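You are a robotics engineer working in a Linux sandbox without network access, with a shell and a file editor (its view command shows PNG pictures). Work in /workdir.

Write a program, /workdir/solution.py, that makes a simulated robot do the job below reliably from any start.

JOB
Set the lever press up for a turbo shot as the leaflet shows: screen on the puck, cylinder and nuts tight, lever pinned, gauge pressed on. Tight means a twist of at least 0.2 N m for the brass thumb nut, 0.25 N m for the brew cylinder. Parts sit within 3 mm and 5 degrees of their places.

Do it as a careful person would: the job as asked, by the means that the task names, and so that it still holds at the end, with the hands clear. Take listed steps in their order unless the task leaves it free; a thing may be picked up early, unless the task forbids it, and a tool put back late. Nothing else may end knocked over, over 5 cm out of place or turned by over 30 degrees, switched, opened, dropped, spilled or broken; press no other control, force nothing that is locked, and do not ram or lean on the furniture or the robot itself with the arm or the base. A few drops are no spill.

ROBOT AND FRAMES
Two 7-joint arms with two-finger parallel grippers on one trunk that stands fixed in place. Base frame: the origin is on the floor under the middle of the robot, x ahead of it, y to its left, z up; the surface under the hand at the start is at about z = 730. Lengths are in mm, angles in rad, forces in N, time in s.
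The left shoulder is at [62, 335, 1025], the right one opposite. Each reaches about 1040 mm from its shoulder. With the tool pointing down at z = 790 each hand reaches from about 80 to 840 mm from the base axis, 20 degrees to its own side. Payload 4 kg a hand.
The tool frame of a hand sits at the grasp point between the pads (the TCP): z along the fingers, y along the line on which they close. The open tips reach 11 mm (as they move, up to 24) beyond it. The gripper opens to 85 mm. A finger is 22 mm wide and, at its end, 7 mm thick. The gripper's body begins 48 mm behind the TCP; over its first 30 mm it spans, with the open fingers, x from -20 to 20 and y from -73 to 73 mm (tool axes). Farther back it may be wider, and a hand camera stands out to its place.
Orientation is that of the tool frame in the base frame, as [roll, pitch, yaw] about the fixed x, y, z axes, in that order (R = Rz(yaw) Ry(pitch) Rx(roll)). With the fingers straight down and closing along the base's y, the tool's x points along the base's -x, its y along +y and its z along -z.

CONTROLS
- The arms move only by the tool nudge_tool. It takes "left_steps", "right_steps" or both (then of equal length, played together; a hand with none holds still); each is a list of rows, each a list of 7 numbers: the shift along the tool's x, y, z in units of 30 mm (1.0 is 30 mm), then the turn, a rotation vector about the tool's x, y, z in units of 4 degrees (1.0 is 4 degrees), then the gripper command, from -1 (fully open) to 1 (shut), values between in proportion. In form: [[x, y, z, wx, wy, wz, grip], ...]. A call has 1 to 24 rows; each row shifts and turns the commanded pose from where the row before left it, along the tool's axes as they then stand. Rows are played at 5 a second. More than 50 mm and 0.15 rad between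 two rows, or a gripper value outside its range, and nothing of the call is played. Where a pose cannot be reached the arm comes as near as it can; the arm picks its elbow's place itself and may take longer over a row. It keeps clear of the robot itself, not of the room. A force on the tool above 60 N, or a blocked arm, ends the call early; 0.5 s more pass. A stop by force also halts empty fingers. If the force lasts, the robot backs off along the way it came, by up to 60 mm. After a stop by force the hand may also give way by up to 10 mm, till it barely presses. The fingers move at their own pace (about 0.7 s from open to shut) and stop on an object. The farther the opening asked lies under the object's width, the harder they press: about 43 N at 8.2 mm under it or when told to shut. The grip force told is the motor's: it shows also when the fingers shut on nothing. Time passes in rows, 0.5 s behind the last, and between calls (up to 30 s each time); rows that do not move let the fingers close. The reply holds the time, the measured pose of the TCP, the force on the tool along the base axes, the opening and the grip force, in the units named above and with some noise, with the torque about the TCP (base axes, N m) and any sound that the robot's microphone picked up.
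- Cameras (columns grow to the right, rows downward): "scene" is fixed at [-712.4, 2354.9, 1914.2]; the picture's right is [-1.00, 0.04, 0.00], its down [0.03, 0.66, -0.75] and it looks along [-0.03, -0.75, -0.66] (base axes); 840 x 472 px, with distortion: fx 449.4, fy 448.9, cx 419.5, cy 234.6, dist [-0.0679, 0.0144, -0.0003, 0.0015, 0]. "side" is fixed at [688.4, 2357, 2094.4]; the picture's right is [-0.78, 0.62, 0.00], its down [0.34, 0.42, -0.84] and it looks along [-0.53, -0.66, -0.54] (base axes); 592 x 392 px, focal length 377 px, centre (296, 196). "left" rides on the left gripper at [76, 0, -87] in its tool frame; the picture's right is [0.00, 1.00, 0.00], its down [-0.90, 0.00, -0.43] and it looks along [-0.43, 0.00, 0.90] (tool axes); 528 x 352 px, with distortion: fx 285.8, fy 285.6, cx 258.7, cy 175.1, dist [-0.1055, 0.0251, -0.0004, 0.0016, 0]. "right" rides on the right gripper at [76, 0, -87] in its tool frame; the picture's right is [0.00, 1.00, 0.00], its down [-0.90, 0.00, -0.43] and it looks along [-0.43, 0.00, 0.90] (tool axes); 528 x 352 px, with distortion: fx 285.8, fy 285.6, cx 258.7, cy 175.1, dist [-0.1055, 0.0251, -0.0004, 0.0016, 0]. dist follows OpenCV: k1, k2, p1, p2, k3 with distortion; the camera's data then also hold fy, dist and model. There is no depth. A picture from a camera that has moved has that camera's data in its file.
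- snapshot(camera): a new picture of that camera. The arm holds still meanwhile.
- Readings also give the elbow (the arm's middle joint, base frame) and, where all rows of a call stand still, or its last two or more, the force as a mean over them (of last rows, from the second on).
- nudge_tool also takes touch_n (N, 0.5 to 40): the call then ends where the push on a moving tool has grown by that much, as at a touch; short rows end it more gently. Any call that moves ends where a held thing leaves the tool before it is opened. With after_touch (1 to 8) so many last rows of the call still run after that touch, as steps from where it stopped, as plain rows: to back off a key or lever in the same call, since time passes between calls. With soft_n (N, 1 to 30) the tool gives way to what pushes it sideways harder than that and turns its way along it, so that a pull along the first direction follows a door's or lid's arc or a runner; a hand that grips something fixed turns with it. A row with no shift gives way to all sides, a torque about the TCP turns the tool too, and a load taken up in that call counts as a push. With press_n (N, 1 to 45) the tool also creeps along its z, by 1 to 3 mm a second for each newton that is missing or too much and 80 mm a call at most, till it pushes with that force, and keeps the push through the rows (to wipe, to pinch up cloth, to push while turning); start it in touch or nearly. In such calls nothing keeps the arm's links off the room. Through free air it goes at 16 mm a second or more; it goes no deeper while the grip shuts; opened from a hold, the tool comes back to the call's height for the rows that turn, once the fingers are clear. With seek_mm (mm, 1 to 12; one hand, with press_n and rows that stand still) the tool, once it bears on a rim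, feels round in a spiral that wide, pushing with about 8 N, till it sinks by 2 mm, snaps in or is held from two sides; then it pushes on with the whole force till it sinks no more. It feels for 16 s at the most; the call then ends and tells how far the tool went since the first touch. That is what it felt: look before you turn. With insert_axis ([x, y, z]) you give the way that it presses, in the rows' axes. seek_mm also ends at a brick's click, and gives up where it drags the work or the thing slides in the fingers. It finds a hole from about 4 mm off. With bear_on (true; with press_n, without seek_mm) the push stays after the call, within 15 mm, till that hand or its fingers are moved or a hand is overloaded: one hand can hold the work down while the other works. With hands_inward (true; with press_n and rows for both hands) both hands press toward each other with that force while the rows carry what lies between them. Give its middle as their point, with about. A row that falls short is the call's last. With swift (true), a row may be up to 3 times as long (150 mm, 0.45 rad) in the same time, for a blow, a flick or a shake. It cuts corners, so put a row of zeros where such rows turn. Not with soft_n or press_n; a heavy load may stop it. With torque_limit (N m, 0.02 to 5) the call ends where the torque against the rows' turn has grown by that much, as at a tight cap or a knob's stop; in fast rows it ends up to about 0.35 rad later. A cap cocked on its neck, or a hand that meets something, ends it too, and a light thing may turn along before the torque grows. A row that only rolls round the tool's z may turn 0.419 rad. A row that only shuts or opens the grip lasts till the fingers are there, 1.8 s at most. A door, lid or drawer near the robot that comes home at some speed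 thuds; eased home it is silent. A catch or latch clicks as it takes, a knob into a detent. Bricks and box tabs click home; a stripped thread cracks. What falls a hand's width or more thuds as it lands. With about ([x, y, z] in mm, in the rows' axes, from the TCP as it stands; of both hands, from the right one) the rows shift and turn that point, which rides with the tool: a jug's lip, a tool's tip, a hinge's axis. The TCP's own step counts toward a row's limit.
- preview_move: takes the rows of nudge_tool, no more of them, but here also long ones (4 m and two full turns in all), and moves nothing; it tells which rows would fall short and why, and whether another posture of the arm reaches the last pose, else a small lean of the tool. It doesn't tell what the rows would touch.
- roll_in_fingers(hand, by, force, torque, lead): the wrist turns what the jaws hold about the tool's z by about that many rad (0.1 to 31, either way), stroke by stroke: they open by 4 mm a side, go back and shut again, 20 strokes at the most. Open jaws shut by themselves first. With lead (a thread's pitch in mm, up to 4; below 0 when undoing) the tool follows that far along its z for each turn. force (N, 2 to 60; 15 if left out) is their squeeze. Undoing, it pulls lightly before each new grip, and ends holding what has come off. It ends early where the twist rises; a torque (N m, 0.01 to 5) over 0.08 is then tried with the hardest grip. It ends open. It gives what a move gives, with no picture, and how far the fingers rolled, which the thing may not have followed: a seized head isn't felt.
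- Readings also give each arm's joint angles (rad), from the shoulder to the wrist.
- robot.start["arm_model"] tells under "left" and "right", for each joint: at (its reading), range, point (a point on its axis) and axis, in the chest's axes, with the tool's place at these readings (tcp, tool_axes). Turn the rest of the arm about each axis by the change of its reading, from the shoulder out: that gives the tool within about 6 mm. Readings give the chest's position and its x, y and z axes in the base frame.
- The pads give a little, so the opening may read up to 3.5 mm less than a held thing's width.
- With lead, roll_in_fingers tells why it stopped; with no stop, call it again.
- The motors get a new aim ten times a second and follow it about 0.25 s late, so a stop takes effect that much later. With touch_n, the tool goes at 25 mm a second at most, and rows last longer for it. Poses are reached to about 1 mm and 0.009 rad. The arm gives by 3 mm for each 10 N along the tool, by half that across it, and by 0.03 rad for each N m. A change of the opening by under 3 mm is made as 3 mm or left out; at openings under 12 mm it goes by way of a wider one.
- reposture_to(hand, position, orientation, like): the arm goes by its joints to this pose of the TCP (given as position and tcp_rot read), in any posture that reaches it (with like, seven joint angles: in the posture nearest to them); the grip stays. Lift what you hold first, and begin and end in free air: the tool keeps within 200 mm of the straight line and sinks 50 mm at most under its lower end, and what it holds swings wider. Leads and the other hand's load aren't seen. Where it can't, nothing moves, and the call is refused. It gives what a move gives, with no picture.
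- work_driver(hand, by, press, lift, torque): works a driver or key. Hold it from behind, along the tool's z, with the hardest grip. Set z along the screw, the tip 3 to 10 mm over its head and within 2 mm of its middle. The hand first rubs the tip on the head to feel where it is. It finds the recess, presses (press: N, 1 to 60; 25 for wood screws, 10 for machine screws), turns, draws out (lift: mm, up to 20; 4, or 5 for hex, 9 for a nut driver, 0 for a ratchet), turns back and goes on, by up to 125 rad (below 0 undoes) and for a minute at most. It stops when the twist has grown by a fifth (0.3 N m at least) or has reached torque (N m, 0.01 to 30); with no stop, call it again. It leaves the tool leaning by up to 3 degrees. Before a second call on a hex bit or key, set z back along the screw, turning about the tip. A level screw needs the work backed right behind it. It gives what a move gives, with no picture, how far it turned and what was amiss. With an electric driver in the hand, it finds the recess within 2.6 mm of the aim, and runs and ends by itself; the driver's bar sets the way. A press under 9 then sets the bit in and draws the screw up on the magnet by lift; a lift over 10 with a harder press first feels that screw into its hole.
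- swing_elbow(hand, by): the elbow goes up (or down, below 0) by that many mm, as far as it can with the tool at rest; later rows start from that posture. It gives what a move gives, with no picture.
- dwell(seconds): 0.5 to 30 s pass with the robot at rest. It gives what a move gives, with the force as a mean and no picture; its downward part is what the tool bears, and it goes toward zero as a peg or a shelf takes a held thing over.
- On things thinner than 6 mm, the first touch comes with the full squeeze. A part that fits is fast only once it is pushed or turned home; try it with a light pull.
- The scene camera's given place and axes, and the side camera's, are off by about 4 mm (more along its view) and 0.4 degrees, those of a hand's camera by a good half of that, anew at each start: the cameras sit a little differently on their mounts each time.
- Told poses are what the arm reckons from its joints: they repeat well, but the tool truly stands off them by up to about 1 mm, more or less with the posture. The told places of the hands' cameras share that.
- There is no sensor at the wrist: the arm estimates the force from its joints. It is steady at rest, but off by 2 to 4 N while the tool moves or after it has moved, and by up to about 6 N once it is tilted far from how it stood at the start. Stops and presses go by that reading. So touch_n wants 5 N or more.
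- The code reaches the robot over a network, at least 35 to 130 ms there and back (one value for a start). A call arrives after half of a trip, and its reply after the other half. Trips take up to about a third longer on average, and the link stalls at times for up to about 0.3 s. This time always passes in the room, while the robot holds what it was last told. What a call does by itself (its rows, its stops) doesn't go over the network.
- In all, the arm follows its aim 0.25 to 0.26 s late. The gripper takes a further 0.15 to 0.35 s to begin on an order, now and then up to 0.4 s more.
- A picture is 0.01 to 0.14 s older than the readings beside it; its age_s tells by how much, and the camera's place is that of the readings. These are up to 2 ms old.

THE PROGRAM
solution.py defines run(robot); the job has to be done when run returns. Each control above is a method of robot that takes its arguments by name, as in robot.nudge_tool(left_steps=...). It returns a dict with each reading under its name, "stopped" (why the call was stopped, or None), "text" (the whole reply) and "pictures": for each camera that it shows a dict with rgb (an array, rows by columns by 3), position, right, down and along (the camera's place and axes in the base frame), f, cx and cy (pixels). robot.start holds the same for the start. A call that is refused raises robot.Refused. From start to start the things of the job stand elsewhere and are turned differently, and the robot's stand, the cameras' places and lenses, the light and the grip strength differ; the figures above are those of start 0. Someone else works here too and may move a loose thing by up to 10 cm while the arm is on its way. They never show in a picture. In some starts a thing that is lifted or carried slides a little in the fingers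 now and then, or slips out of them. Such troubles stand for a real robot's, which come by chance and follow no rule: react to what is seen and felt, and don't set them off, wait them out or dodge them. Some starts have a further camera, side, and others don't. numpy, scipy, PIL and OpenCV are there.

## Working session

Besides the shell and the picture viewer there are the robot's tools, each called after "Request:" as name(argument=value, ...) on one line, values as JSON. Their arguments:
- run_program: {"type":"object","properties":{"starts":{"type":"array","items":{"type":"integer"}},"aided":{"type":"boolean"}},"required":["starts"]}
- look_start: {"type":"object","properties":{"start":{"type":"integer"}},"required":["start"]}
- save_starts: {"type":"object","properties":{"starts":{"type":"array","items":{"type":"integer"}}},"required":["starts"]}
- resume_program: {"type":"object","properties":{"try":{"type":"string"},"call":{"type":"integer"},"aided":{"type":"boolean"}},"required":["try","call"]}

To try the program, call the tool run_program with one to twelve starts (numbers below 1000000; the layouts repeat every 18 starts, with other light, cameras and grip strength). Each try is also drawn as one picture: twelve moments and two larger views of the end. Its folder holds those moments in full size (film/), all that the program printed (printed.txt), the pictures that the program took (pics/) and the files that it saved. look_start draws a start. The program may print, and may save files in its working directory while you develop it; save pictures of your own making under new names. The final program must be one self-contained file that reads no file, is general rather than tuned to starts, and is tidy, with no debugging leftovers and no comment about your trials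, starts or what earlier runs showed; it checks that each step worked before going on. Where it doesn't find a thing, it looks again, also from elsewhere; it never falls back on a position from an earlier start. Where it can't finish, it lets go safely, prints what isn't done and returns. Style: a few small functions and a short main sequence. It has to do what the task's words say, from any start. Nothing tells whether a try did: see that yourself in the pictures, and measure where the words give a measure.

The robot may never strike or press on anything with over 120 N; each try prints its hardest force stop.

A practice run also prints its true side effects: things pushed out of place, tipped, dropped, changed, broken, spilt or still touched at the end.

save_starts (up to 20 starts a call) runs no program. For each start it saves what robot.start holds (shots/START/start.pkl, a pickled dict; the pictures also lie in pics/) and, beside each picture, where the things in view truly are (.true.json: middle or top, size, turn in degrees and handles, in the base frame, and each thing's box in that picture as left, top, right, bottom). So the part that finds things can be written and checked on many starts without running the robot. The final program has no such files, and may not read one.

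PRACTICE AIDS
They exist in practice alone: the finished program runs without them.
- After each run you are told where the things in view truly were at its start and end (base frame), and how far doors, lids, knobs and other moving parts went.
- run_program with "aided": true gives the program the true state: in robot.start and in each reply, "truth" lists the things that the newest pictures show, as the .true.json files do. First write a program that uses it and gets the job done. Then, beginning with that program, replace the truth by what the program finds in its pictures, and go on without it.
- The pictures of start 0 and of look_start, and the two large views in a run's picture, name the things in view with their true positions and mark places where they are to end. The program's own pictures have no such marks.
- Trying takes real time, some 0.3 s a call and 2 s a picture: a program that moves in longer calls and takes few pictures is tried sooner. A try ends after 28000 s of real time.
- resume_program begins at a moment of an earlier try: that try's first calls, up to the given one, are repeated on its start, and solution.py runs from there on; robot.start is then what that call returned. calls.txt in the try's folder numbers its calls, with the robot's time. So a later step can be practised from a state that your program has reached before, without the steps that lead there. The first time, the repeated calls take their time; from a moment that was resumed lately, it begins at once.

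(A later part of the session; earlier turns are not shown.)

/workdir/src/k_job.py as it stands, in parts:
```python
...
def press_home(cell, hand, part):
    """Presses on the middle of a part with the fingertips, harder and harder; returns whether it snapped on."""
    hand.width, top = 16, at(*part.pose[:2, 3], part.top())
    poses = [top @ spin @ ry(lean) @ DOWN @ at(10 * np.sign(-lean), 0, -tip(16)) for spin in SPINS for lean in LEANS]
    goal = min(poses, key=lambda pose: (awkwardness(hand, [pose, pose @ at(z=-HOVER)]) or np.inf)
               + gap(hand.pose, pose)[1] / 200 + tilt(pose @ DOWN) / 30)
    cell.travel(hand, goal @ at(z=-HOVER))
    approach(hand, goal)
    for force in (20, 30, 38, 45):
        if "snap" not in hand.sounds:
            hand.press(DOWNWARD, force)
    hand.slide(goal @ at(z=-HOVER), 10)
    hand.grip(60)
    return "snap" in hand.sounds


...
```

```bash
cd /workdir && cat src/g_view.py src/h_search.py
```

```text
# ---------------------------------------------------------------- pictures

MOUNT = at(76, 0, -87.5) @ ry(-25.54) @ rz(90)
OPPONENT = np.array([[0.58, 0.58, 0.58], [1, -1, 0], [0.55, 0.55, -1.1]], np.float32)
TONES = np.array([[1 / 3, 1 / 3, 1 / 3], [1, -1, 0], [0, 1, -1]], np.float32)
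PAINTS = {"wood": ((-0.1, 0, 0), (0.3, 0.025, 0.04)), "black": ((-1, -0.11, -0.24), (0.28, 0.05, 0.09)),
          "red": ((-0.45, 0.56, -0.15), (0.3, 0.12, 0.1)), "walnut": ((-0.8, 0.22, 0.08), (0.25, 0.06, 0.09)),
          "rest": ((-0.45, 0.16, 0.12), (0.3, 0.06, 0.08)), "brass": ((-0.3, 0.08, 0.55), (0.4, 0.08, 0.17)),
          "orange": ((-0.2, 0.19, 0.33), (0.2, 0.05, 0.1)), "coffee": ((-0.7, 0.39, 0.55), (0.2, 0.06, 0.17)),
          "grey": ((0, -0.15, -0.26), (0.3, 0.03, 0.05)), "pale": ((0.3, -0.13, -0.24), (0.22, 0.025, 0.04)),
          "steel": ((0.05, -0.13, -0.24), (0.35, 0.03, 0.05)), "glass": ((0.05, -0.09, -0.17), (0.12, 0.04, 0.06)),
          "paper": ((0.3, -0.11, -0.2), (0.12, 0.03, 0.05))}


def sample(image, pixels):
    """The image's values at these places; zero outside of it."""
    flat = pixels.reshape(-1, pixels.shape[-2], 2).astype(np.float32)
    return cv2.remap(image, flat, None, cv2.INTER_LINEAR).reshape(*pixels.shape[:-1], *image.shape[2:])


def commonest(tones, guess, widths):
    """The typical tone among those that are near a guess."""
    for _ in range(3):
        near = tones[(np.abs(tones - guess) < widths).all(axis=1)]
        guess = np.median(near, axis=0) if len(near) > len(tones) / 50 else guess
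    return guess


class View:
    """A picture of a hand's camera, and how that hand stood."""

    def __init__(self, hand, picture):
        self.hand, self.picture = hand, picture
        self.tool, self.gripper = hand.pose, fingers(float(hand["opening"]))
        self.size = np.array(picture["rgb"].shape[1::-1])

    def image(self):
        return cv2.GaussianBlur(self.picture["rgb"].astype(np.float32), (0, 0), 0.6) @ OPPONENT.T

    @property
    def tones(self):
        """Each pixel's brightness and two colour ratios, as logarithms."""
        return np.log(cv2.GaussianBlur(self.picture["rgb"].astype(np.float32), (0, 0), 0.7) + 10) @ TONES.T

    def paints(self):
        """For each paint, how well each pixel (0 to 255) suits it; colours are measured against the board's."""
        tones = self.tones
        wood = commonest(tones[::3, ::3].reshape(-1, 3), self.hand.wood, (0.35, 0.03, 0.05))
        odds = {paint: np.exp(-0.5 * np.square((tones - wood - mean) / widths) @ np.ones(3, np.float32))
                for paint, (mean, widths) in zip(PAINTS, np.array(list(PAINTS.values()), np.float32))}
        return {paint: (255 * own / (own + odds["wood"] * (paint != "wood") + 0.03)).astype(np.uint8)
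                for paint, own in odds.items()}

    @property
    def camera(self):
        return self.tool @ self.hand.mount

    def project(self, points):
        lens = self.picture
        k1, k2, p1, p2, k3 = map(float, lens["dist"])
        seen = apply(inv(self.camera).astype(points.dtype), points)
        depth = np.maximum(seen[..., 2], 1)
        x, y = (seen[..., 0] / depth).clip(-2, 2), (seen[..., 1] / depth).clip(-2, 2)
        r = x * x + y * y
        gain = 1 + r * (k1 + r * (k2 + r * k3))
        return np.stack([lens["f"] * (x * gain + 2 * p1 * x * y + p2 * (r + 2 * x * x)) + lens["cx"],
                         lens["fy"] * (y * gain + p1 * (r + 2 * y * y) + 2 * p2 * x * y) + lens["cy"]], axis=-1)

    def shows(self, points, things):
        """Which points lie in the picture and are not hidden by the gripper or these things."""
        pixels, eye = self.project(points), self.camera[:3, 3]
        seen = ((pixels > 4) & (pixels < self.size - 5)).all(axis=1)
        low = seen & (pixels[:, 1] > 170)
        if low.any() and self.gripper:
            seen[low] = ~hidden(self.gripper, apply(inv(self.tool), points[low]), self.hand.mount[:3, 3])
        for thing in things:
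            if seen.any():
                seen[seen] = ~thing.hides(points[seen], eye)
        return seen

    def open_pixels(self):
        """An image that is 1 where the gripper is not in the way."""
        mask = np.ones(self.size[::-1], np.float32)
        for solid in self.gripper:
            corners = self.project(apply(self.tool, solid.skin(3)[0])).astype(np.int32)
            cv2.fillConvexPoly(mask, cv2.convexHull(corners), 0)
        return cv2.erode(mask, np.ones((7, 7)))

    def outline(self, parts, things):
        """The parts' visible edge points, and the edges' unit normals in the picture."""
        points, tangents = map(np.vstack, zip(*(part.outline(self.camera[:3, 3]) for part in parts)))
        seen = self.shows(points, things)
        points, tangents = points[seen], tangents[seen]
        along = unit(self.project(points + 0.2 * tangents) - self.project(points))
        return points, along[:, ::-1] * [-1, 1]

    def patches(self, parts, things):
        """For each paint, some visible points of the parts that have it, and how much it counts."""
        points, paints = map(np.concatenate, zip(*(part.patches(self.camera[:3, 3]) for part in parts)))
        for paint in np.unique(paints):
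            own = points[paints == paint]
            step = len(own) // 60 + 1
            own = own[::step][self.shows(own[::step], things)]
            if len(own):
                yield paint, own, np.sqrt(len(own) * step)

    def edges(self):
        """Each pixel's edge normal with its angle doubled, about 1 long on a clear edge."""
        gx, gy = (cv2.Sobel(self.image, -1, *order) / 8 for order in ((1, 0), (0, 1)))
        xx, yy, xy = (gx * gx).sum(axis=2), (gy * gy).sum(axis=2), (gx * gy).sum(axis=2)
        strongest = cv2.dilate(xx + yy, np.ones((3, 3))) + (1.5 + 0.008 * self.image[..., 0]) ** 2
        return np.dstack([xx - yy, 2 * xy]) / strongest[..., None]

    @functools.lru_cache(48)
    def edge_map(self, blur):
        return cv2.GaussianBlur(self.edges, (0, 0), blur) * float(np.hypot(1, blur / 1.2)) if blur else self.edges

    def edges_near(self, pixels, normals, reach):
        """How far along each normal the picture has an edge, and how sure that is."""
        steps = np.arange(-reach - 1, reach + 1.1, 0.5)
        across = pixels[:, None] + normals[:, None] * steps[:, None]
        along = normals[:, None, ::-1] * [1, -1]
        profile = sum(sample(self.image, (across + k * along).clip(0, self.size - 1)) for k in (-1, 0, 1)) / 3
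        slope = np.linalg.norm(profile[:, 2:] - profile[:, :-2], axis=2)
        before, here, after, steps = slope[:, :-2], slope[:, 1:-1], slope[:, 2:], steps[2:-2]
        merit = ((here > before) & (here >= after)) * np.minimum(here, 25) * np.exp(-(steps / reach) ** 2 * 1.4)
        best = np.arange(len(merit)), merit.argmax(axis=1)
        bend = np.minimum(before[best] - 2 * here[best] + after[best], -1e-6)
        offset = steps[best[1]] + (0.25 * (before[best] - after[best]) / bend).clip(-0.5, 0.5)
        return offset, (merit[best] > 0) * ((here[best] - 3) / 10).clip(0, 1)


# ---------------------------------------------------------------- fitting the shapes to pictures

def motions(frame, steps):
    """Rigid motions from rows of shifts (mm) and turns (degrees) along a frame's axes."""
    moves = np.tile(np.eye(4), (len(steps), 1, 1))
    moves[:, :3, :3] = Rotation.from_rotvec(steps[:, 3:], degrees=True).as_matrix()
    moves[:, :3, 3] = steps[:, :3]
    return frame @ moves @ inv(frame)


def moved(moves, points):
    return points @ moves[:, :3, :3].transpose(0, 2, 1) + moves[:, None, :3, 3]


def fit_edges(parts, views, frame, spread, things=(), step=np.zeros(6), reaches=(3, 2, 2)):
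    """Moves the parts as one onto the nearest edges; spread is how free they are along the frame's axes."""
    starts, spread = [inv(motions(frame, step[None])[0]) @ part.pose for part in parts], np.array(spread, float)
    for reach in reaches:
        trials = motions(frame, step + 0.01 * np.eye(6)) @ inv(motions(frame, step[None]))
        slopes, offsets, weights = [np.zeros((0, 6))], [[]], [[]]
        for view in views:
            points, normals = view.outline(parts, [*parts, *things])
            if len(points):
                pixels = view.project(points)
                offset, weight = view.edges_near(pixels, normals, reach)
                slopes.append(((view.project(moved(trials, points)) - pixels) * normals).sum(axis=2).T / 0.01)
                offsets.append(offset)
                weights.append(weight)
        slope, offset, weight = map(np.concatenate, (slopes, offsets, weights))
        change = np.zeros(6)
        for _ in range(6):
            trusted = slope.T * weight / (1 + ((offset - slope @ change) / (0.25 * reach)) ** 2) / 2
            change = np.linalg.solve(trusted @ slope + np.diag(spread**-2), trusted @ offset - step / spread**2)
        step = step + change
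        for part, start in zip(parts, starts):
            part.pose = motions(frame, step[None])[0] @ start
    return step


def doubled(directions):
    """Directions in a plane with their angles doubled, so that opposite ones are the same."""
    x, y = directions[..., 0], directions[..., 1]
    return np.stack([x * x - y * y, 2 * x * y], axis=-1).astype(np.float32)


def blend(edges, paints):
    return np.sqrt(np.maximum(edges, 0.01) * (0.1 + 0.9 * paints))


def likeness(parts, views, things=(), moves=np.eye(4)[None], blur=0):
    """How well the pictures show the parts' edges and paints (0 to 1), after each of these moves."""
    edges, paints, counts, moves = np.zeros(len(moves)), np.zeros(len(moves)), [10, 1], moves.astype(np.float32)
    for view in views:
        points, normals = view.outline(parts, [*parts, *things])
        if len(points):
            step = len(points) // 250 + 1
            found = sample(view.edge_map(blur), view.project(moved(moves, points[::step].astype(np.float32))))
            edges += step * found.reshape(len(moves), -1) @ doubled(normals[::step]).ravel()
            counts[0] += len(points)
            for paint, points, weight in view.patches(parts, [*parts, *things]):
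                found = sample(view.paints[paint], view.project(moved(moves, points.astype(np.float32))))
                paints += weight * found.mean(axis=1) / 255
                counts[1] += weight
    return blend(edges / counts[0], paints / counts[1])


def fit(parts, views, frame, spread, things=(), blurs=(3, 3, 2, 1.5, 1)):
    """Finds the parts near where they are thought to be, by trying many moves and then fitting the edges."""
    random, spread = np.random.default_rng(0), np.array(spread, float)
    starts, best, scatter = [part.pose for part in parts], np.zeros(6), np.diag(spread**2)
    for blur in blurs:
        steps = np.vstack([best, random.multivariate_normal(best, scatter, 250)])
        moves = motions(frame, steps)
        merit = likeness(parts, views, things, moves @ inv(moves[0]), blur)
        order = np.argsort(0.004 * ((steps / spread) ** 2).sum(axis=1) - merit)
        best, near = steps[order[0]], steps[order[:20]] - steps[order[0]]
        scatter = 0.7 * near.T @ near / len(near)
        for part, start in zip(parts, starts):
            part.pose = moves[order[0]] @ start
    return fit_edges(parts, views, frame, spread, things, best)


# ---------------------------------------------------------------- searching for the parts

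CELL, LAYER, BOARD_Z = 3, 5, 740
FALLEN = {"scale": [rx(180)], "glass": [rx(95), rx(180)], "pillar": [rx(90)], "nut": [rx(90)], "screen": [],
          "bridge": [rx(80), rx(-80), rx(110), rx(-110)], "portafilter": [ry(90), ry(-90), ry(180)],
          "basket": [rx(82), rx(180)], "cylinder": [rx(97), rx(180)], "piston": [rx(98)], "lever": [rx(90)],
          "pin": [rx(90)], "gauge": [rx(40), rx(90), rx(180)]}
LEANING = {"bridge": [rx(10), rx(-10)], "scale": [rx(10), rx(-10), ry(18), ry(-18)], "pin": [rx(-15), rx(15)],
           "lever": [rx(25), rx(-25), ry(6), ry(-6)], "portafilter": [rx(8), rx(-8)], "gauge": [rx(22), rx(48)],
           "nut": [rx(30)]}
PRESS_SEEN, SLIDE_SEEN = 0.3, 0.11
SURE = collections.defaultdict(lambda: 0.58, portafilter=0.47, pin=0.42, glass=0.45, leaflet=0.4, board=0.5)


class Scan:
    """What some views show on level planes over a stretch of the table, averaged over the views."""

    def __init__(self, views, low, high, supports=(TABLE_Z, BOARD_Z, BOARD_Z + 9)):
        self.views, self.low, self.supports = views, np.array(low, float), supports
        self.grid = np.stack(np.meshgrid(*(np.arange(a, b, CELL, np.float32) for a, b in zip(low, high)),
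                                         indexing="ij"), axis=-1)
        self.layers, self.masks = {}, [view.open_pixels() for view in views]

    def layer(self, level):
        """The edge directions and the paints (up to 100) on the plane at this level."""
        if level not in self.layers:
            points = np.dstack([self.grid, np.full(self.grid.shape[:2], level * LAYER, np.float32)])
            sums, count = collections.defaultdict(int), 0.3
            for view, mask in zip(self.views, self.masks):
                pixels = view.project(points)
                seen = sample(mask, pixels)
                turn = doubled(unit(np.gradient(pixels, axis=0)))
                edges = sample(view.edge_map(1.6), pixels) * seen[..., None]
                sums["cos"] += 100 * (edges[..., 0] * turn[..., 0] + edges[..., 1] * turn[..., 1])
                sums["sin"] += 100 * (edges[..., 0] * turn[..., 1] - edges[..., 1] * turn[..., 0])
                for paint, image in view.paints.items():
                    sums[paint] += sample(image, pixels) * (seen * np.float32(100 / 255))
                count += seen
            self.layers[level] = {name: (total / count).clip(-127, 127).astype(np.int8) for name, total in sums.items()}
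        return self.layers[level]

    def total(self, points, names, weights):
        """The weighted sum of what shows at these points, with the points shifted to each cell."""
        terms = collections.defaultdict(float)
        for cell, name, weight in zip(np.rint(points / [CELL, CELL, LAYER]).astype(int).tolist(), names, weights):
            terms[(*cell, name)] += weight
        total = np.zeros(self.grid.shape[:2], np.float32)
        for (i, j, level, name), weight in terms.items():
            if abs(i) < total.shape[0] and abs(j) < total.shape[1]:
                here, there = ((slice(max(-k * i, 0), total.shape[0] - max(k * i, 0)),
                                slice(max(-k * j, 0), total.shape[1] - max(k * j, 0))) for k in (1, -1))
                total[here] += self.layer(level)[name][there] * np.float32(weight / 100)
        return total

    def free(self, parts):
        """Which cells have neither the leaflet nor a loose one of these parts over them."""
        free = np.ones(self.grid.shape[:2], np.uint8)
        for part in parts:
            if part.seat is None and part.kind != "board":
                cells = np.rint((apply(part.pose, part.points)[:, :2] - self.low) / CELL).astype(int)
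                free[tuple(cells[((cells >= 0) & (cells < free.shape)).all(axis=1)].T)] = 0
        return cv2.erode(free, np.ones((3, 3)))

    def guesses(self, part, attitude, support, free):
        """The likeliest poses of a part that rests in this attitude at this height, with their merit."""
        centred = attitude @ at(*-part.middle)
        part.pose = resting = raised(centred, support - part.foot(centred))
        eye = np.array([0, 0, 3000.0])
        rims, tangents = part.outline(eye)
        seen = np.flatnonzero(~part.hides(rims, eye) & (np.abs(tangents[:, 2]) < 0.7))
        rims, tangents = (values[seen[::len(seen) // 70 + 1]] for values in (rims, tangents))
        patches, paints = part.patches(eye)
        seen = np.flatnonzero(~part.hides(patches, eye))
        groups = [own[::len(own) // 30 + 1] for paint in np.unique(paints[seen]) for own in [seen[paints[seen] == paint]]]
        turns = 1 if AXES.get(part.kind) == 2 and tilt(attitude) % 180 < 1 else int(np.clip(part.size / 4, 12, 72))
        for turn in map(rz, np.arange(turns) * 360 / turns):
            normals = -doubled(unit(apply(turn, tangents)[:, :2])) / len(rims)
            edges = self.total(np.tile(apply(turn, rims), (2, 1)), ["cos"] * len(rims) + ["sin"] * len(rims),
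                               normals.T.ravel())
            roots = sum(len(own) * np.sqrt(self.total(apply(turn, patches[own]), paints[own], [1 / len(own)] * len(own)))
                        for own in groups)
            merit = blend(edges, (roots / sum(map(len, groups))) ** 2) * free
            for _ in range(8 if turns == 1 else 2):
                i, j = np.unravel_index(merit.argmax(), merit.shape)
                yield float(merit[i, j]), at(*self.grid[i, j]) @ turn @ resting
                merit[max(i - 5, 0):i + 6, max(j - 5, 0):j + 6] = 0


def on_uneven_ground(part, things):
    """Whether the board's edge, a rest or another thing lies under the part, so that it may lean."""
    flat = apply(part.pose, part.points) * [1, 1, 0]
    for thing in things:
        if thing.kind == "board" and np.ptp(np.sign(thing.solids[0].distance(
                apply(inv(thing.pose), flat + [0, 0, BOARD_Z - 5])) - [[-3], [3]])):
            return True
        if thing.clearance(flat + [0, 0, BOARD_Z + 7], 4) < 2.5:
            return True
    return False


def has_room(part, things):
    """Whether no other thing is in the part's place; the board faces the robot, and so does the leaflet behind it."""
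    points = apply(part.pose, part.points[::len(part.points) // 80 + 1])
    if part.kind in ("board", "leaflet"):
        return part.pose[0, 1] > 0.7 and all((inv(thing.pose) @ part.pose)[1, 3] > 170
                                             for thing in things if thing.kind == "board")
    return not any((distance(thing.solids, apply(inv(thing.pose), points)) < 1).mean() > 0.15 for thing in things
                   if thing.kind != "board" and gap(part.frame, thing.frame)[0] < (part.size + thing.size) / 2)


def lies_at_rest(part, things):
    """Whether the part neither floats nor sinks into something."""
    points = apply(part.pose, part.points)
    room = min([points[:, 2].min() - TABLE_Z] + [thing.clearance(points, 6) for thing in things])
    return (part.kind in FIXTURES or -6.5 < room < 4.5) and has_room(part, things)


def settle(part, views, things, mm, leaning=False):
    """Fits a loose part to the views, level unless they clearly show it leaning; returns its likeness."""
    views = [view for view in views if view.shows(apply(part.pose, part.points[::7]), []).mean() > 0.1]
    start, best, leaning = part.pose, (0, part.pose), leaning or part.leans
    uneven = part.kind not in FIXTURES and on_uneven_ground(part, things)
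    if not leaning:
        up = np.abs(part.pose[2, :3]) > 0.8
        spread = part.play(mm) * np.r_[np.where(up, (2 if uneven else 0.6) / mm, 1), np.where(up, 1, 1e-4)]
        fit([part], views, part.frame, spread, things)
        merit = likeness([part], views, things)[0]
        part.pose = raised(part.pose, 0 if uneven else start[2, 3] - part.pose[2, 3])
        best = (merit, part.pose) if lies_at_rest(part, things) else best
    if uneven or leaning or tilt(start) > 20:
        fit([part], views, part.frame, part.play(min(mm, 3.5)), things)
        merit = likeness([part], views, things)[0]
        leans = np.linalg.norm(part.pose[2, :3] - best[1][2, :3]) * part.size > 9 or part.kind == "nut"
        if (leaning or not best[0] or leans and merit > best[0] + 0.025) and lies_at_rest(part, things):
            best = merit, part.pose
    part.pose = best[1]
    return best[0]


def read_needle(gauge, views):
    """Turns the gauge's pose about its axis so that the red needle is where the leaflet has it."""
    angles = np.arange(0, 360, 2)
    rays = np.array([apply(gauge.pose @ rz(angle), np.c_[4:12, np.zeros(8), np.full(8, 22)]) for angle in angles])
    redness = sum(sample(view.image[..., 1].copy(), view.project(rays)).sum(axis=1)
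                  for view in views if view.shows(rays[:, -1], []).all())
    gauge.pose = gauge.pose @ rz(angles[np.argmax(redness)] - NEEDLE)


def matches(scan, kind, attitudes, things, leaning=False, tries=6):
    """The likeness and the pose of the best matches for a kind of part, where no other thing is."""
    part, tried, found, free = Part(kind), [], [], scan.free(things)
    supports = {"leaflet": [TABLE_Z], "board": [BOARD_Z], "base": [BOARD_Z]}.get(kind, scan.supports)
    guesses = [guess for attitude in attitudes for z in supports for guess in scan.guesses(part, attitude, z, free)]
    for merit, pose in sorted(guesses, key=lambda guess: -guess[0]):
        if len(tried) == tries or merit < max(0.2, 0.8 * tried[0][0] if found else 0):
            break
        part.pose = pose
        frame = part.frame
        if any(gap(frame, old)[0] < 8 and gap(frame, old)[1] < 35 for _, old in tried) or not has_room(part, things):
            continue
        if on_uneven_ground(part, things) or not leaning and lies_at_rest(part, things):
            tried.append((merit, frame))
            merit = settle(part, scan.views, things, 3.5, leaning)
            found += [(merit - 0.02 * leaning, part.pose)] if merit else []
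    return found


def odd_matches(scan, kind, things):
    """Matches for a part that has fallen over or leans on something."""
    return matches(scan, kind, FALLEN[kind], things) + matches(scan, kind, LEANING.get(kind, [rx(20)]), things, True)


def ranked(found):
    return sorted(found, key=lambda match: -match[0]) + [(0, None)]


def find(scan, parts, things):
    """Gives poses to those of the parts that the scan shows: first the plain cases, then the others."""
    for thorough in (False, True):
        for part in parts:
            if part.pose is None:
                known = [thing for thing in things if thing.pose is not None]
                found = matches(scan, part.kind, [at()], known)
                if thorough and ranked(found)[0][0] < SURE[part.kind] and part.kind not in FIXTURES:
                    found += odd_matches(scan, part.kind, known)
                part.hints, (merit, pose) = [pose for _, pose in ranked(found)[:-1]], ranked(found)[0]
                if merit > SURE[part.kind] * (0.8 if thorough or part.kind in FIXTURES else 1):
                    part.pose = pose
                    if part.kind == "gauge":
                        read_needle(part, scan.views)


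def identify(scan, kind, things):
    """The likeness and the pose of the best match for a kind of part, in whatever attitude."""
    found = matches(scan, kind, [at()], things) + odd_matches(scan, kind, things)
    roll = ry if kind in ("portafilter", "scale") else rx
    for angle in range(25, 180 if AXES.get(kind) == 2 or kind == "lever" else 340, 22):
        found += matches(scan, kind, [roll(angle)], things, True, 1)
    return ranked(found)[0]
```

```bash
cd /workdir && cat dev/wrap.py dev/stub.sh dev/build.sh dev/sum.sh dev/drop.py dev/dsum.py; ls dev runs | head -150
```

```text
"""dev wrapper: the program of src/ with logging, state dumps and resuming"""
import sys,json,os,time,pickle,traceback
sys.path.insert(0,'/workdir/dev')
import load as P
from load import np,at,apply,inv,gap,heading,tilt,raised
from aid import NAMES,CENTRE
from lib0 import Rec
P.cv2.setNumThreads(1)
S=type('S',(),{})();S.n=0;S.truth=[];S.t=0;S.pic=0;S.cell=None;S.step=0;S.drop=None;S.dropping=None;S.random=np.random.default_rng(0)
S.file=None
def log(*a): print('%3d %4.0f'%(S.n,S.t),*a,flush=True,file=S.file)
def say(*a):
    print(*a,flush=True,file=S.file)
    if S.file and a[0].startswith('Not done'): print(*a)
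P.print=say
class Robot(Rec):
    def __getattr__(s,n):
        f=Rec.__getattr__(s,n)
        def g(**k):
            S.n+=1;cut=False
            if S.drop and n=='nudge_tool' and S.drop[0]+'_steps' in k:
                key=S.drop[0]+'_steps';rows=k[key]
                if S.drop[1]<len(rows):
                    i=S.drop[1];rows=(rows+[[0]*7]*3)[:min(i+4,24)];k[key]=rows[:i]+[[*x[:6],S.drop[2]] for x in rows[i:]];cut=True;S.drop=None
                else: S.drop[1]-=len(rows)
            r=f(**k);S.t=r.get('t',S.t)
            if cut: r=dict(r,stopped='in row n: DROP TEST the held thing left the tool')
            if n=='snapshot': S.pic+=1
            if r.get('truth'): S.truth=r['truth']
            if r.get('heard'): log('   HEARD',r['heard'])
            st=r.get('stopped')
            if st and 'as much as was asked' not in st and 'torque grew' not in st: log('   STOP',st[8:110])
            if 'short' in r.get('text',''): log('   SHORT',[l[:160] for l in r['text'].split('\n') if 'short' in l])
            return r
        return g
def err(p,pose=None):
    pose=p.pose if pose is None else pose
    if pose is None or p.kind not in CENTRE: return ''
    c=apply(pose,np.array(CENTRE[p.kind],float));T=[x for x in S.truth if NAMES.get(x['name'])==p.kind]
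    if not T: return 'e=?'
    x=min(T,key=lambda x:np.linalg.norm(x['centre']-c));e=c-x['centre']
    y='' if p.kind in P.AXES and p.kind!='gauge' else ' y%+.1f'%((heading(pose)-x['yaw']+90)%180-90)
    return 'e=(%.1f %.1f %.1f)%s t%.0f/%.0f'%(*e,y,tilt(pose),x['tilt'])
def wrap(name,after=None,before=None):
    f=getattr(P,name,None)
    if f is None: return
    def g(*a,**k):
        b=before(*a,**k) if before else None
        t=time.process_time();r=f(*a,**k);S.cpu=time.process_time()-t
        if after: after(r,b,*a,**k)
        return r
    setattr(P,name,g)
def dump(tag,*a):
    S.dumps=getattr(S,'dumps',0)+1
def state(cell):
    return dict(n=S.n,parts=[(p.kind,p.pose,p.seat,p.last_seen) for p in cell.parts],mounts=[h.mount for h in cell.hands],woods=[h.wood for h in cell.hands],
        hands=[(cell.parts.index(h.load) if h.load else None,h.hold,tuple(h.grasp) if h.grasp else None,h.width) for h in cell.hands])
def restore(cell,st):
    for h,w in zip(cell.hands,st['woods']): h.wood=w
    for p,(k,pose,seat,ls) in zip(cell.parts,st['parts']): p.pose,p.seat,p.last_seen=pose,seat,ls
    for h,m,(l,hold,g,w) in zip(cell.hands,st['mounts'],st['hands']): h.mount=m;h.load=None if l is None else cell.parts[l];h.hold=hold;h.grasp=g and P.Grasp(*g);h.width=w
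def w_attempt(cell,step,*a):
    S.cell=cell;log('=====',S.step,step.__name__,*a,'pics',S.pic,'cpu %.0f'%time.process_time());pickle.dump(state(cell),open('step%02d.pkl'%S.step,'wb'));S.step+=1
wrap('attempt',before=w_attempt)
def w_look(hand):
    if S.cell: pickle.dump(state(S.cell),S.states);S.states.flush()
wrap('look',before=w_look)
def w_find(r,b,scan,parts,things):
    log('find %.0fs'%S.cpu,'missing',[p.kind for p in parts if p.pose is None],[(p.kind,*p.frame[:3,3].round().astype(int).tolist(),round(tilt(p.pose))) for p in parts if p.pose is not None and p in b] if len(b)<5 else '','true',[truth(p.kind) for p in parts if p.pose is None or len(b)<5 and p in b])
wrap('find',w_find,lambda scan,parts,things:[p for p in parts if p.pose is None])
wrap('prepare',lambda r,b,cell,part,*a,**k:log('plan',part.kind,r.hand.side,'cost %.2f lean %.0f cpu %.1f'%(r.cost,tilt(r.placed@r.grasp.pose@P.DOWN),S.cpu)))
def w_examine(r,b,cell,hand,part,hover): log('examine',part.kind,'m=%.2f'%S.merit,'d=%.1f/%.1f'%gap(b,part.frame),err(part))
wrap('examine',w_examine,lambda cell,hand,part,hover:part.frame)
wrap('study',lambda r,b,cell,part:log('study',part.kind,b,r,'m=%.2f'%S.ident,part.pose is not None and part.frame[:3,3].round(),err(part),'true',truth(part.kind),'cpu %.0f'%S.cpu),lambda cell,part:part.frame[:3,3].round())
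wrap('identify',lambda r,b,*a:setattr(S,'ident',r[0]));S.ident=0
wrap('hand_over',lambda r,b,cell,hand:log('hand_over',hand.side,'->',r.side,r.load.kind,err(r.load)))
wrap('settle',lambda r,b,*a,**k:setattr(S,'merit',r))
def w_take(r,b,cell,part,plan):
    log('took w=%.1f'%plan.hand['opening'])
    if S.dropping and S.dropping(part): S.drop=[plan.hand.side,int(S.random.integers(0,S.rows)),max(1-2*(plan.grasp.width+14)/85,-1)];log('DROP',part.kind,'at row',S.drop[1])
wrap('take',w_take)
def truth(kind): return [(*map(int,x['centre']),x['tilt']) for x in S.truth if NAMES.get(x['name'])==kind]
def w_load(r,b,cell,hand,views):
    d=inv(b)@hand.hold@at(*hand.load.middle);m=hand.load.middle
    log('load m=%.2f'%P.likeness([hand.load],views,cell.things(hand.load))[0],'d=',((hand.hold@at(*m))[:3,3]-(b@at(*m))[:3,3]).round(1),np.degrees(P.rotvec(hand.hold@inv(b))).round(1),err(hand.load))
wrap('refit_load',w_load,lambda cell,hand,views:hand.hold)
def w_press(r,b,cell,views,point,mate=None):
    B=cell['base'];m=mate or B
    log('press',r,'m=%.2f'%P.likeness(cell.press(),views,cell.things(*cell.press()))[0],'d=',(B.pose-b)[:3,3].round(1),'%.1f'%((heading(B.pose)-heading(b)+180)%360-180),m.kind,err(m),'cpu %.1f'%S.cpu)
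wrap('refit_press',w_press,lambda cell,*a,**k:cell['base'].pose)
def w_desc(r,b,hand,place,*a): log('advance left=%.1f'%r,'xyz',(hand.load.pose-place)[:3,3].round(1),'F',hand['force'].round(0))
wrap('advance',w_desc)
wrap('hinge_offset',lambda r,b,cell,views:log('hinge off',r[1][:3,3].round(1),np.degrees(P.rotvec(r[1])).round(1),'m=%.2f'%P.likeness([cell['lever']],views,cell.things(cell['lever']))[0],err(cell['lever'])))
def w_ph(r,b,cell):
    (lr,),(h,),(g,)=r[0];(pr,),(o,),(pg,)=r[1];H=cell['base'].pose@P.HINGE
    log('hinge','lever',h.side,g.pose[:3,3].round(),g.pose[0,0].round(1),'pin cost',pg.cost,'lean %.0f'%tilt(pr[0]@pg.pose@P.DOWN),'room %.0f'%P.room_between(h,H@g.pose,o,pr[0]@pg.pose),'cpu %.1f'%S.cpu)
wrap('plan_hinge',w_ph)
wrap('viewpoint',lambda r,b,cell,hand,*a:len(a)<5 and log('view',r,'el %.0f'%(tilt(hand.pose@hand.mount)-90)))
def w_misfit(r,b,cell,part,views,mm=0): log('misfit' if len(views)<2 else 'Off %d %s'%(len(views),mm),part.kind,'%.1fmm %.1fdeg m=%.2f'%(r[1],r[2],r[0]),((r[3]@at(*part.middle))-part.frame)[:3,3].round(1),'seat',err(part))
wrap('misfit',w_misfit)
wrap('twist',lambda r,b,hand,*a:log('twist',r,'T',hand['ft_torque'][2],'need %.2f'%a[-1]))
def w_roll(r,b,hand,deg,**k):
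    if k: S.turned=getattr(S,'turned',0)+r[0]
    if r[1]: log('roll stop after %.0f of %.0f total %.0f'%(r[0],deg,S.turned),hand['force'].round(0));S.turned=0
wrap('roll',w_roll)
wrap("set_down",lambda r,b,cell,hand,*a:log("set down",b.kind,b.pose is not None and b.frame[:3,3].round(),"cpu %.0f"%S.cpu),lambda cell,hand,*a:hand.load)
wrap("improvise",lambda r,b,cell,part:log("improvise",part.kind,"tilt %.0f"%tilt(part.pose),r and (r.hand.side,round(r.cost,1),r.grasp.width,"lean %.0f->%.0f"%(tilt(r.taken@r.grasp.pose@P.DOWN),tilt(r.grasp.pose@P.DOWN))),"cpu %.0f"%S.cpu))
_press=P.Hand.press
def press(h,d,f,**k):
    a=h.pose;r=_press(h,d,f,**k);log('push',f,k,'moved',(h.pose-a)[:3,3].round(1));return r
P.Hand.press=press
def run(robot,resume=None,until=None,drops=0,rows=14):
    if not hasattr(robot,'set'): S.file=open('log.txt','w')
    robot=Robot(robot);S.states=open('states.pkl','wb');S.random=np.random.default_rng(int(robot.start['pictures']['left']['rgb'].sum()));S.rows=rows
    seen=set()
    def dropping(part):
        new=part not in seen;seen.add(part);return new and S.random.random()<drops
    S.dropping=dropping
    if until: P.STEPS[:]=P.STEPS[:until]
    if not resume: return P.run(robot)
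    d,k=resume;robot.start=dict(robot.start)
    robot.start['arm_model']=pickle.load(open('/workdir/shots/71/start.pkl','rb'))['arm_model']
    cell=P.Cell(robot);restore(cell,pickle.load(open(f'/workdir/runs/{d}/step{k:02d}.pkl','rb')));S.step=k
    for _,step,*a in P.STEPS[k:]:
        if not P.attempt(cell,step,*a): break
    P.attempt(cell,P.recover)
#!/bin/bash
# stub.sh 'args' : solution.py = logging wrapper
printf "import sys; sys.path.insert(0,'/workdir/dev')\nimport wrap\ndef run(robot): wrap.run(robot%s)\n" "${1:+, $1}" > /workdir/solution.py; cat /workdir/solution.py
#!/bin/bash
# builds the self-contained solution.py from src/
cd /workdir; cat src/*.py > solution.py; python3 -c "import ast;ast.parse(open('solution.py').read())" && wc -l solution.py
#!/bin/bash
# sum.sh RUN : the unusual lines of a run's prints
for d in /workdir/runs/$1*; do echo "## $(basename $d) $(grep -c . $d/calls.txt) calls"; grep -E "Trouble|Not done|SHORT|HEARD|Error|find |set down|improvise|study|hand_over|push 8|Off " $d/log.txt | grep -v -E "HEARD snap|missing \[\]  true" | cut -c1-${W:-170} | awk '{k=$0; sub(/^ *[0-9]+ +[0-9]+ /,"",k); if(c[k]++<2) print}' | head -${N:-25}; done
"""drops each part once on its way to the (unbuilt) press, then finds it, takes it as for the press, and puts it down"""
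import sys; sys.path.insert(0,'/workdir/dev')
import wrap
from wrap import P,S,log,np,at,raised,inv
def fetch(cell,part):
    f=P.FITTINGS[part.kind];x={'pillar':100,'nut':100}.get(part.kind,0)*(1 if part is cell[part.kind] else -1)
    place=cell['base'].pose@at(x,0,f.height);runs=P.alike(part,raised(place,1),raised(place,f.entry+P.OVER_SEAT))
    if part.kind in('lever','pin'):
        if part.pose is None: P.locate(cell,part)
        plan=P.prepare(cell,part,*P.plan_hinge(cell)[part.kind=='pin'])
    else: plan=P.prepare(cell,part,runs)
    P.take(cell,part,plan);h=plan.hand
    if S.drop: cell.travel(h,raised(plan.placed,f.entry+P.OVER_SEAT)@inv(h.hold));S.drop=None
    P.set_down(cell,h)
def run(robot,kinds=None,rows=12):
    S.file=open('log.txt','w');robot=wrap.Robot(robot);S.states=open('states.pkl','wb');S.random=np.random.default_rng(int(robot.start['pictures']['left']['rgb'].sum()));S.rows=rows
    seen=set()
    def dropping(part):
        new=part not in seen;seen.add(part);return new
    S.dropping=dropping
    cell=P.Cell(robot)
    for h in reversed(cell.hands): h.reposture(h.home)
    P.attempt(cell,P.get_ready);res=[]
    parts=[p for p in cell.parts if p.kind not in P.FIXTURES and (not kinds or p.kind in kinds)];S.random.shuffle(parts)
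    for p in parts:
        step=lambda cell,kind:fetch(cell,p);step.__name__='fetch'
        try: ok=P.attempt(cell,step,p.kind)
        except Exception: wrap.traceback.print_exc(file=sys.stdout);ok=None
        log('RESULT',p.kind,ok);res.append((p.kind,ok))
    P.attempt(cell,P.recover);print(res)
"""dsum.py RUN [all]: condensed story of each failed (or all) fetch of a drop test"""
import sys,glob,re
for d in sorted(glob.glob(f'/workdir/runs/{sys.argv[1]}*')):
    blocks=open(d+'/log.txt').read().split('=====')
    for b in blocks[1:]:
        if 'RESULT' not in b: continue
        ok=re.search(r'RESULT (\w+) (\w+)',b)
        if len(sys.argv)>2 and sys.argv[2]!='all' and ok[1] not in sys.argv[2].split(','): continue
        if ok[2]=='True' and len(sys.argv)<3: continue
        print('##',d[-11:],ok[1],ok[2]);seen=set()
        for l in b.split('\n'):
            if re.search('Trouble|find |Error|SHORT|STOP|set down',l) and 'DROP TEST' not in l and not('slipped' in l and not seen):
                l=re.sub(r'find \d+s missing','find',re.sub(r'^ *(\d+) +\d+ ',r'\1 ',l)).replace('Trouble: ','! ').replace("'",'');k=re.sub(r'^\d+ ','',l)
                k=re.sub(r'\d\b','',k)
                if k not in seen: print('  ',l[:150])
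                seen.add(k)
dev:
__pycache__
aid.py
an1.py
an10.py
an2.py
an3.py
an4.py
an5.py
an6.py
an7.py
an8.py
an9.py
arm0.py
b_solid_old.py
build.sh
bundle.py
cam.py
camstats.py
close.py
crop.py
data.py
dims.py
drop.py
dry.py
dry2.py
dsum.py
fallback_041.py
geo.py
lib0.py
load.py
m2.pkl
models0.py
mont.py
par.sh
pinch.py
probe.py
rv.py
rv2.py
stub.sh
sub.py
sum.sh
t_bias.py
t_bias2.py
t_find.py
t_grasp.py
t_load.py
t_search.py
t_wood.py
truth_table.py
why.py
wrap.py

runs:
002_start0
003_start0
004_start2
005_start2
006_start2
007_start2
009_start35
010_start35
011_start35
012_start35
013_start35
014_start71
015_start71
016_start71
017_start71
018_start71
019_start71
020_start71
021_start71
022_start71
023_start71
024_start71
025_start71
026_start71
027_start71
028_start0
028_start1
028_start2
028_start4
029_start10
029_start11
029_start12
029_start13
029_start14
029_start15
029_start3
029_start5
029_start6
029_start7
029_start8
029_start9
030_start16
030_start71
031_start71
032_start71
033_start71
034_start18
034_start19
034_start20
034_start21
034_start22
035_start36
035_start39
035_start40
035_start41
035_start42
035_start43
035_start44
036_start42
037_start45
037_start46
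037_start47
037_start48
037_start49
037_start50
038_start44
039_start44
040_start44
041_start41
041_start60
042_start63
042_start64
042_start65
042_start66
042_start67
042_start68
042_start69
042_start70
```

```bash
cd /workdir && sed -i 's/at(10 \* np.sign(-lean), 0, -tip(16))/at(10 * np.sign(lean), 0, -tip(16))/' src/k_job.py && grep -n "np.sign(lean)" src/k_job.py && bash dev/stub.sh
```

```text
39:    poses = [top @ spin @ ry(lean) @ DOWN @ at(10 * np.sign(lean), 0, -tip(16)) for spin in SPINS for lean in LEANS]
import sys; sys.path.insert(0,'/workdir/dev')
import wrap
def run(robot): wrap.run(robot)
```

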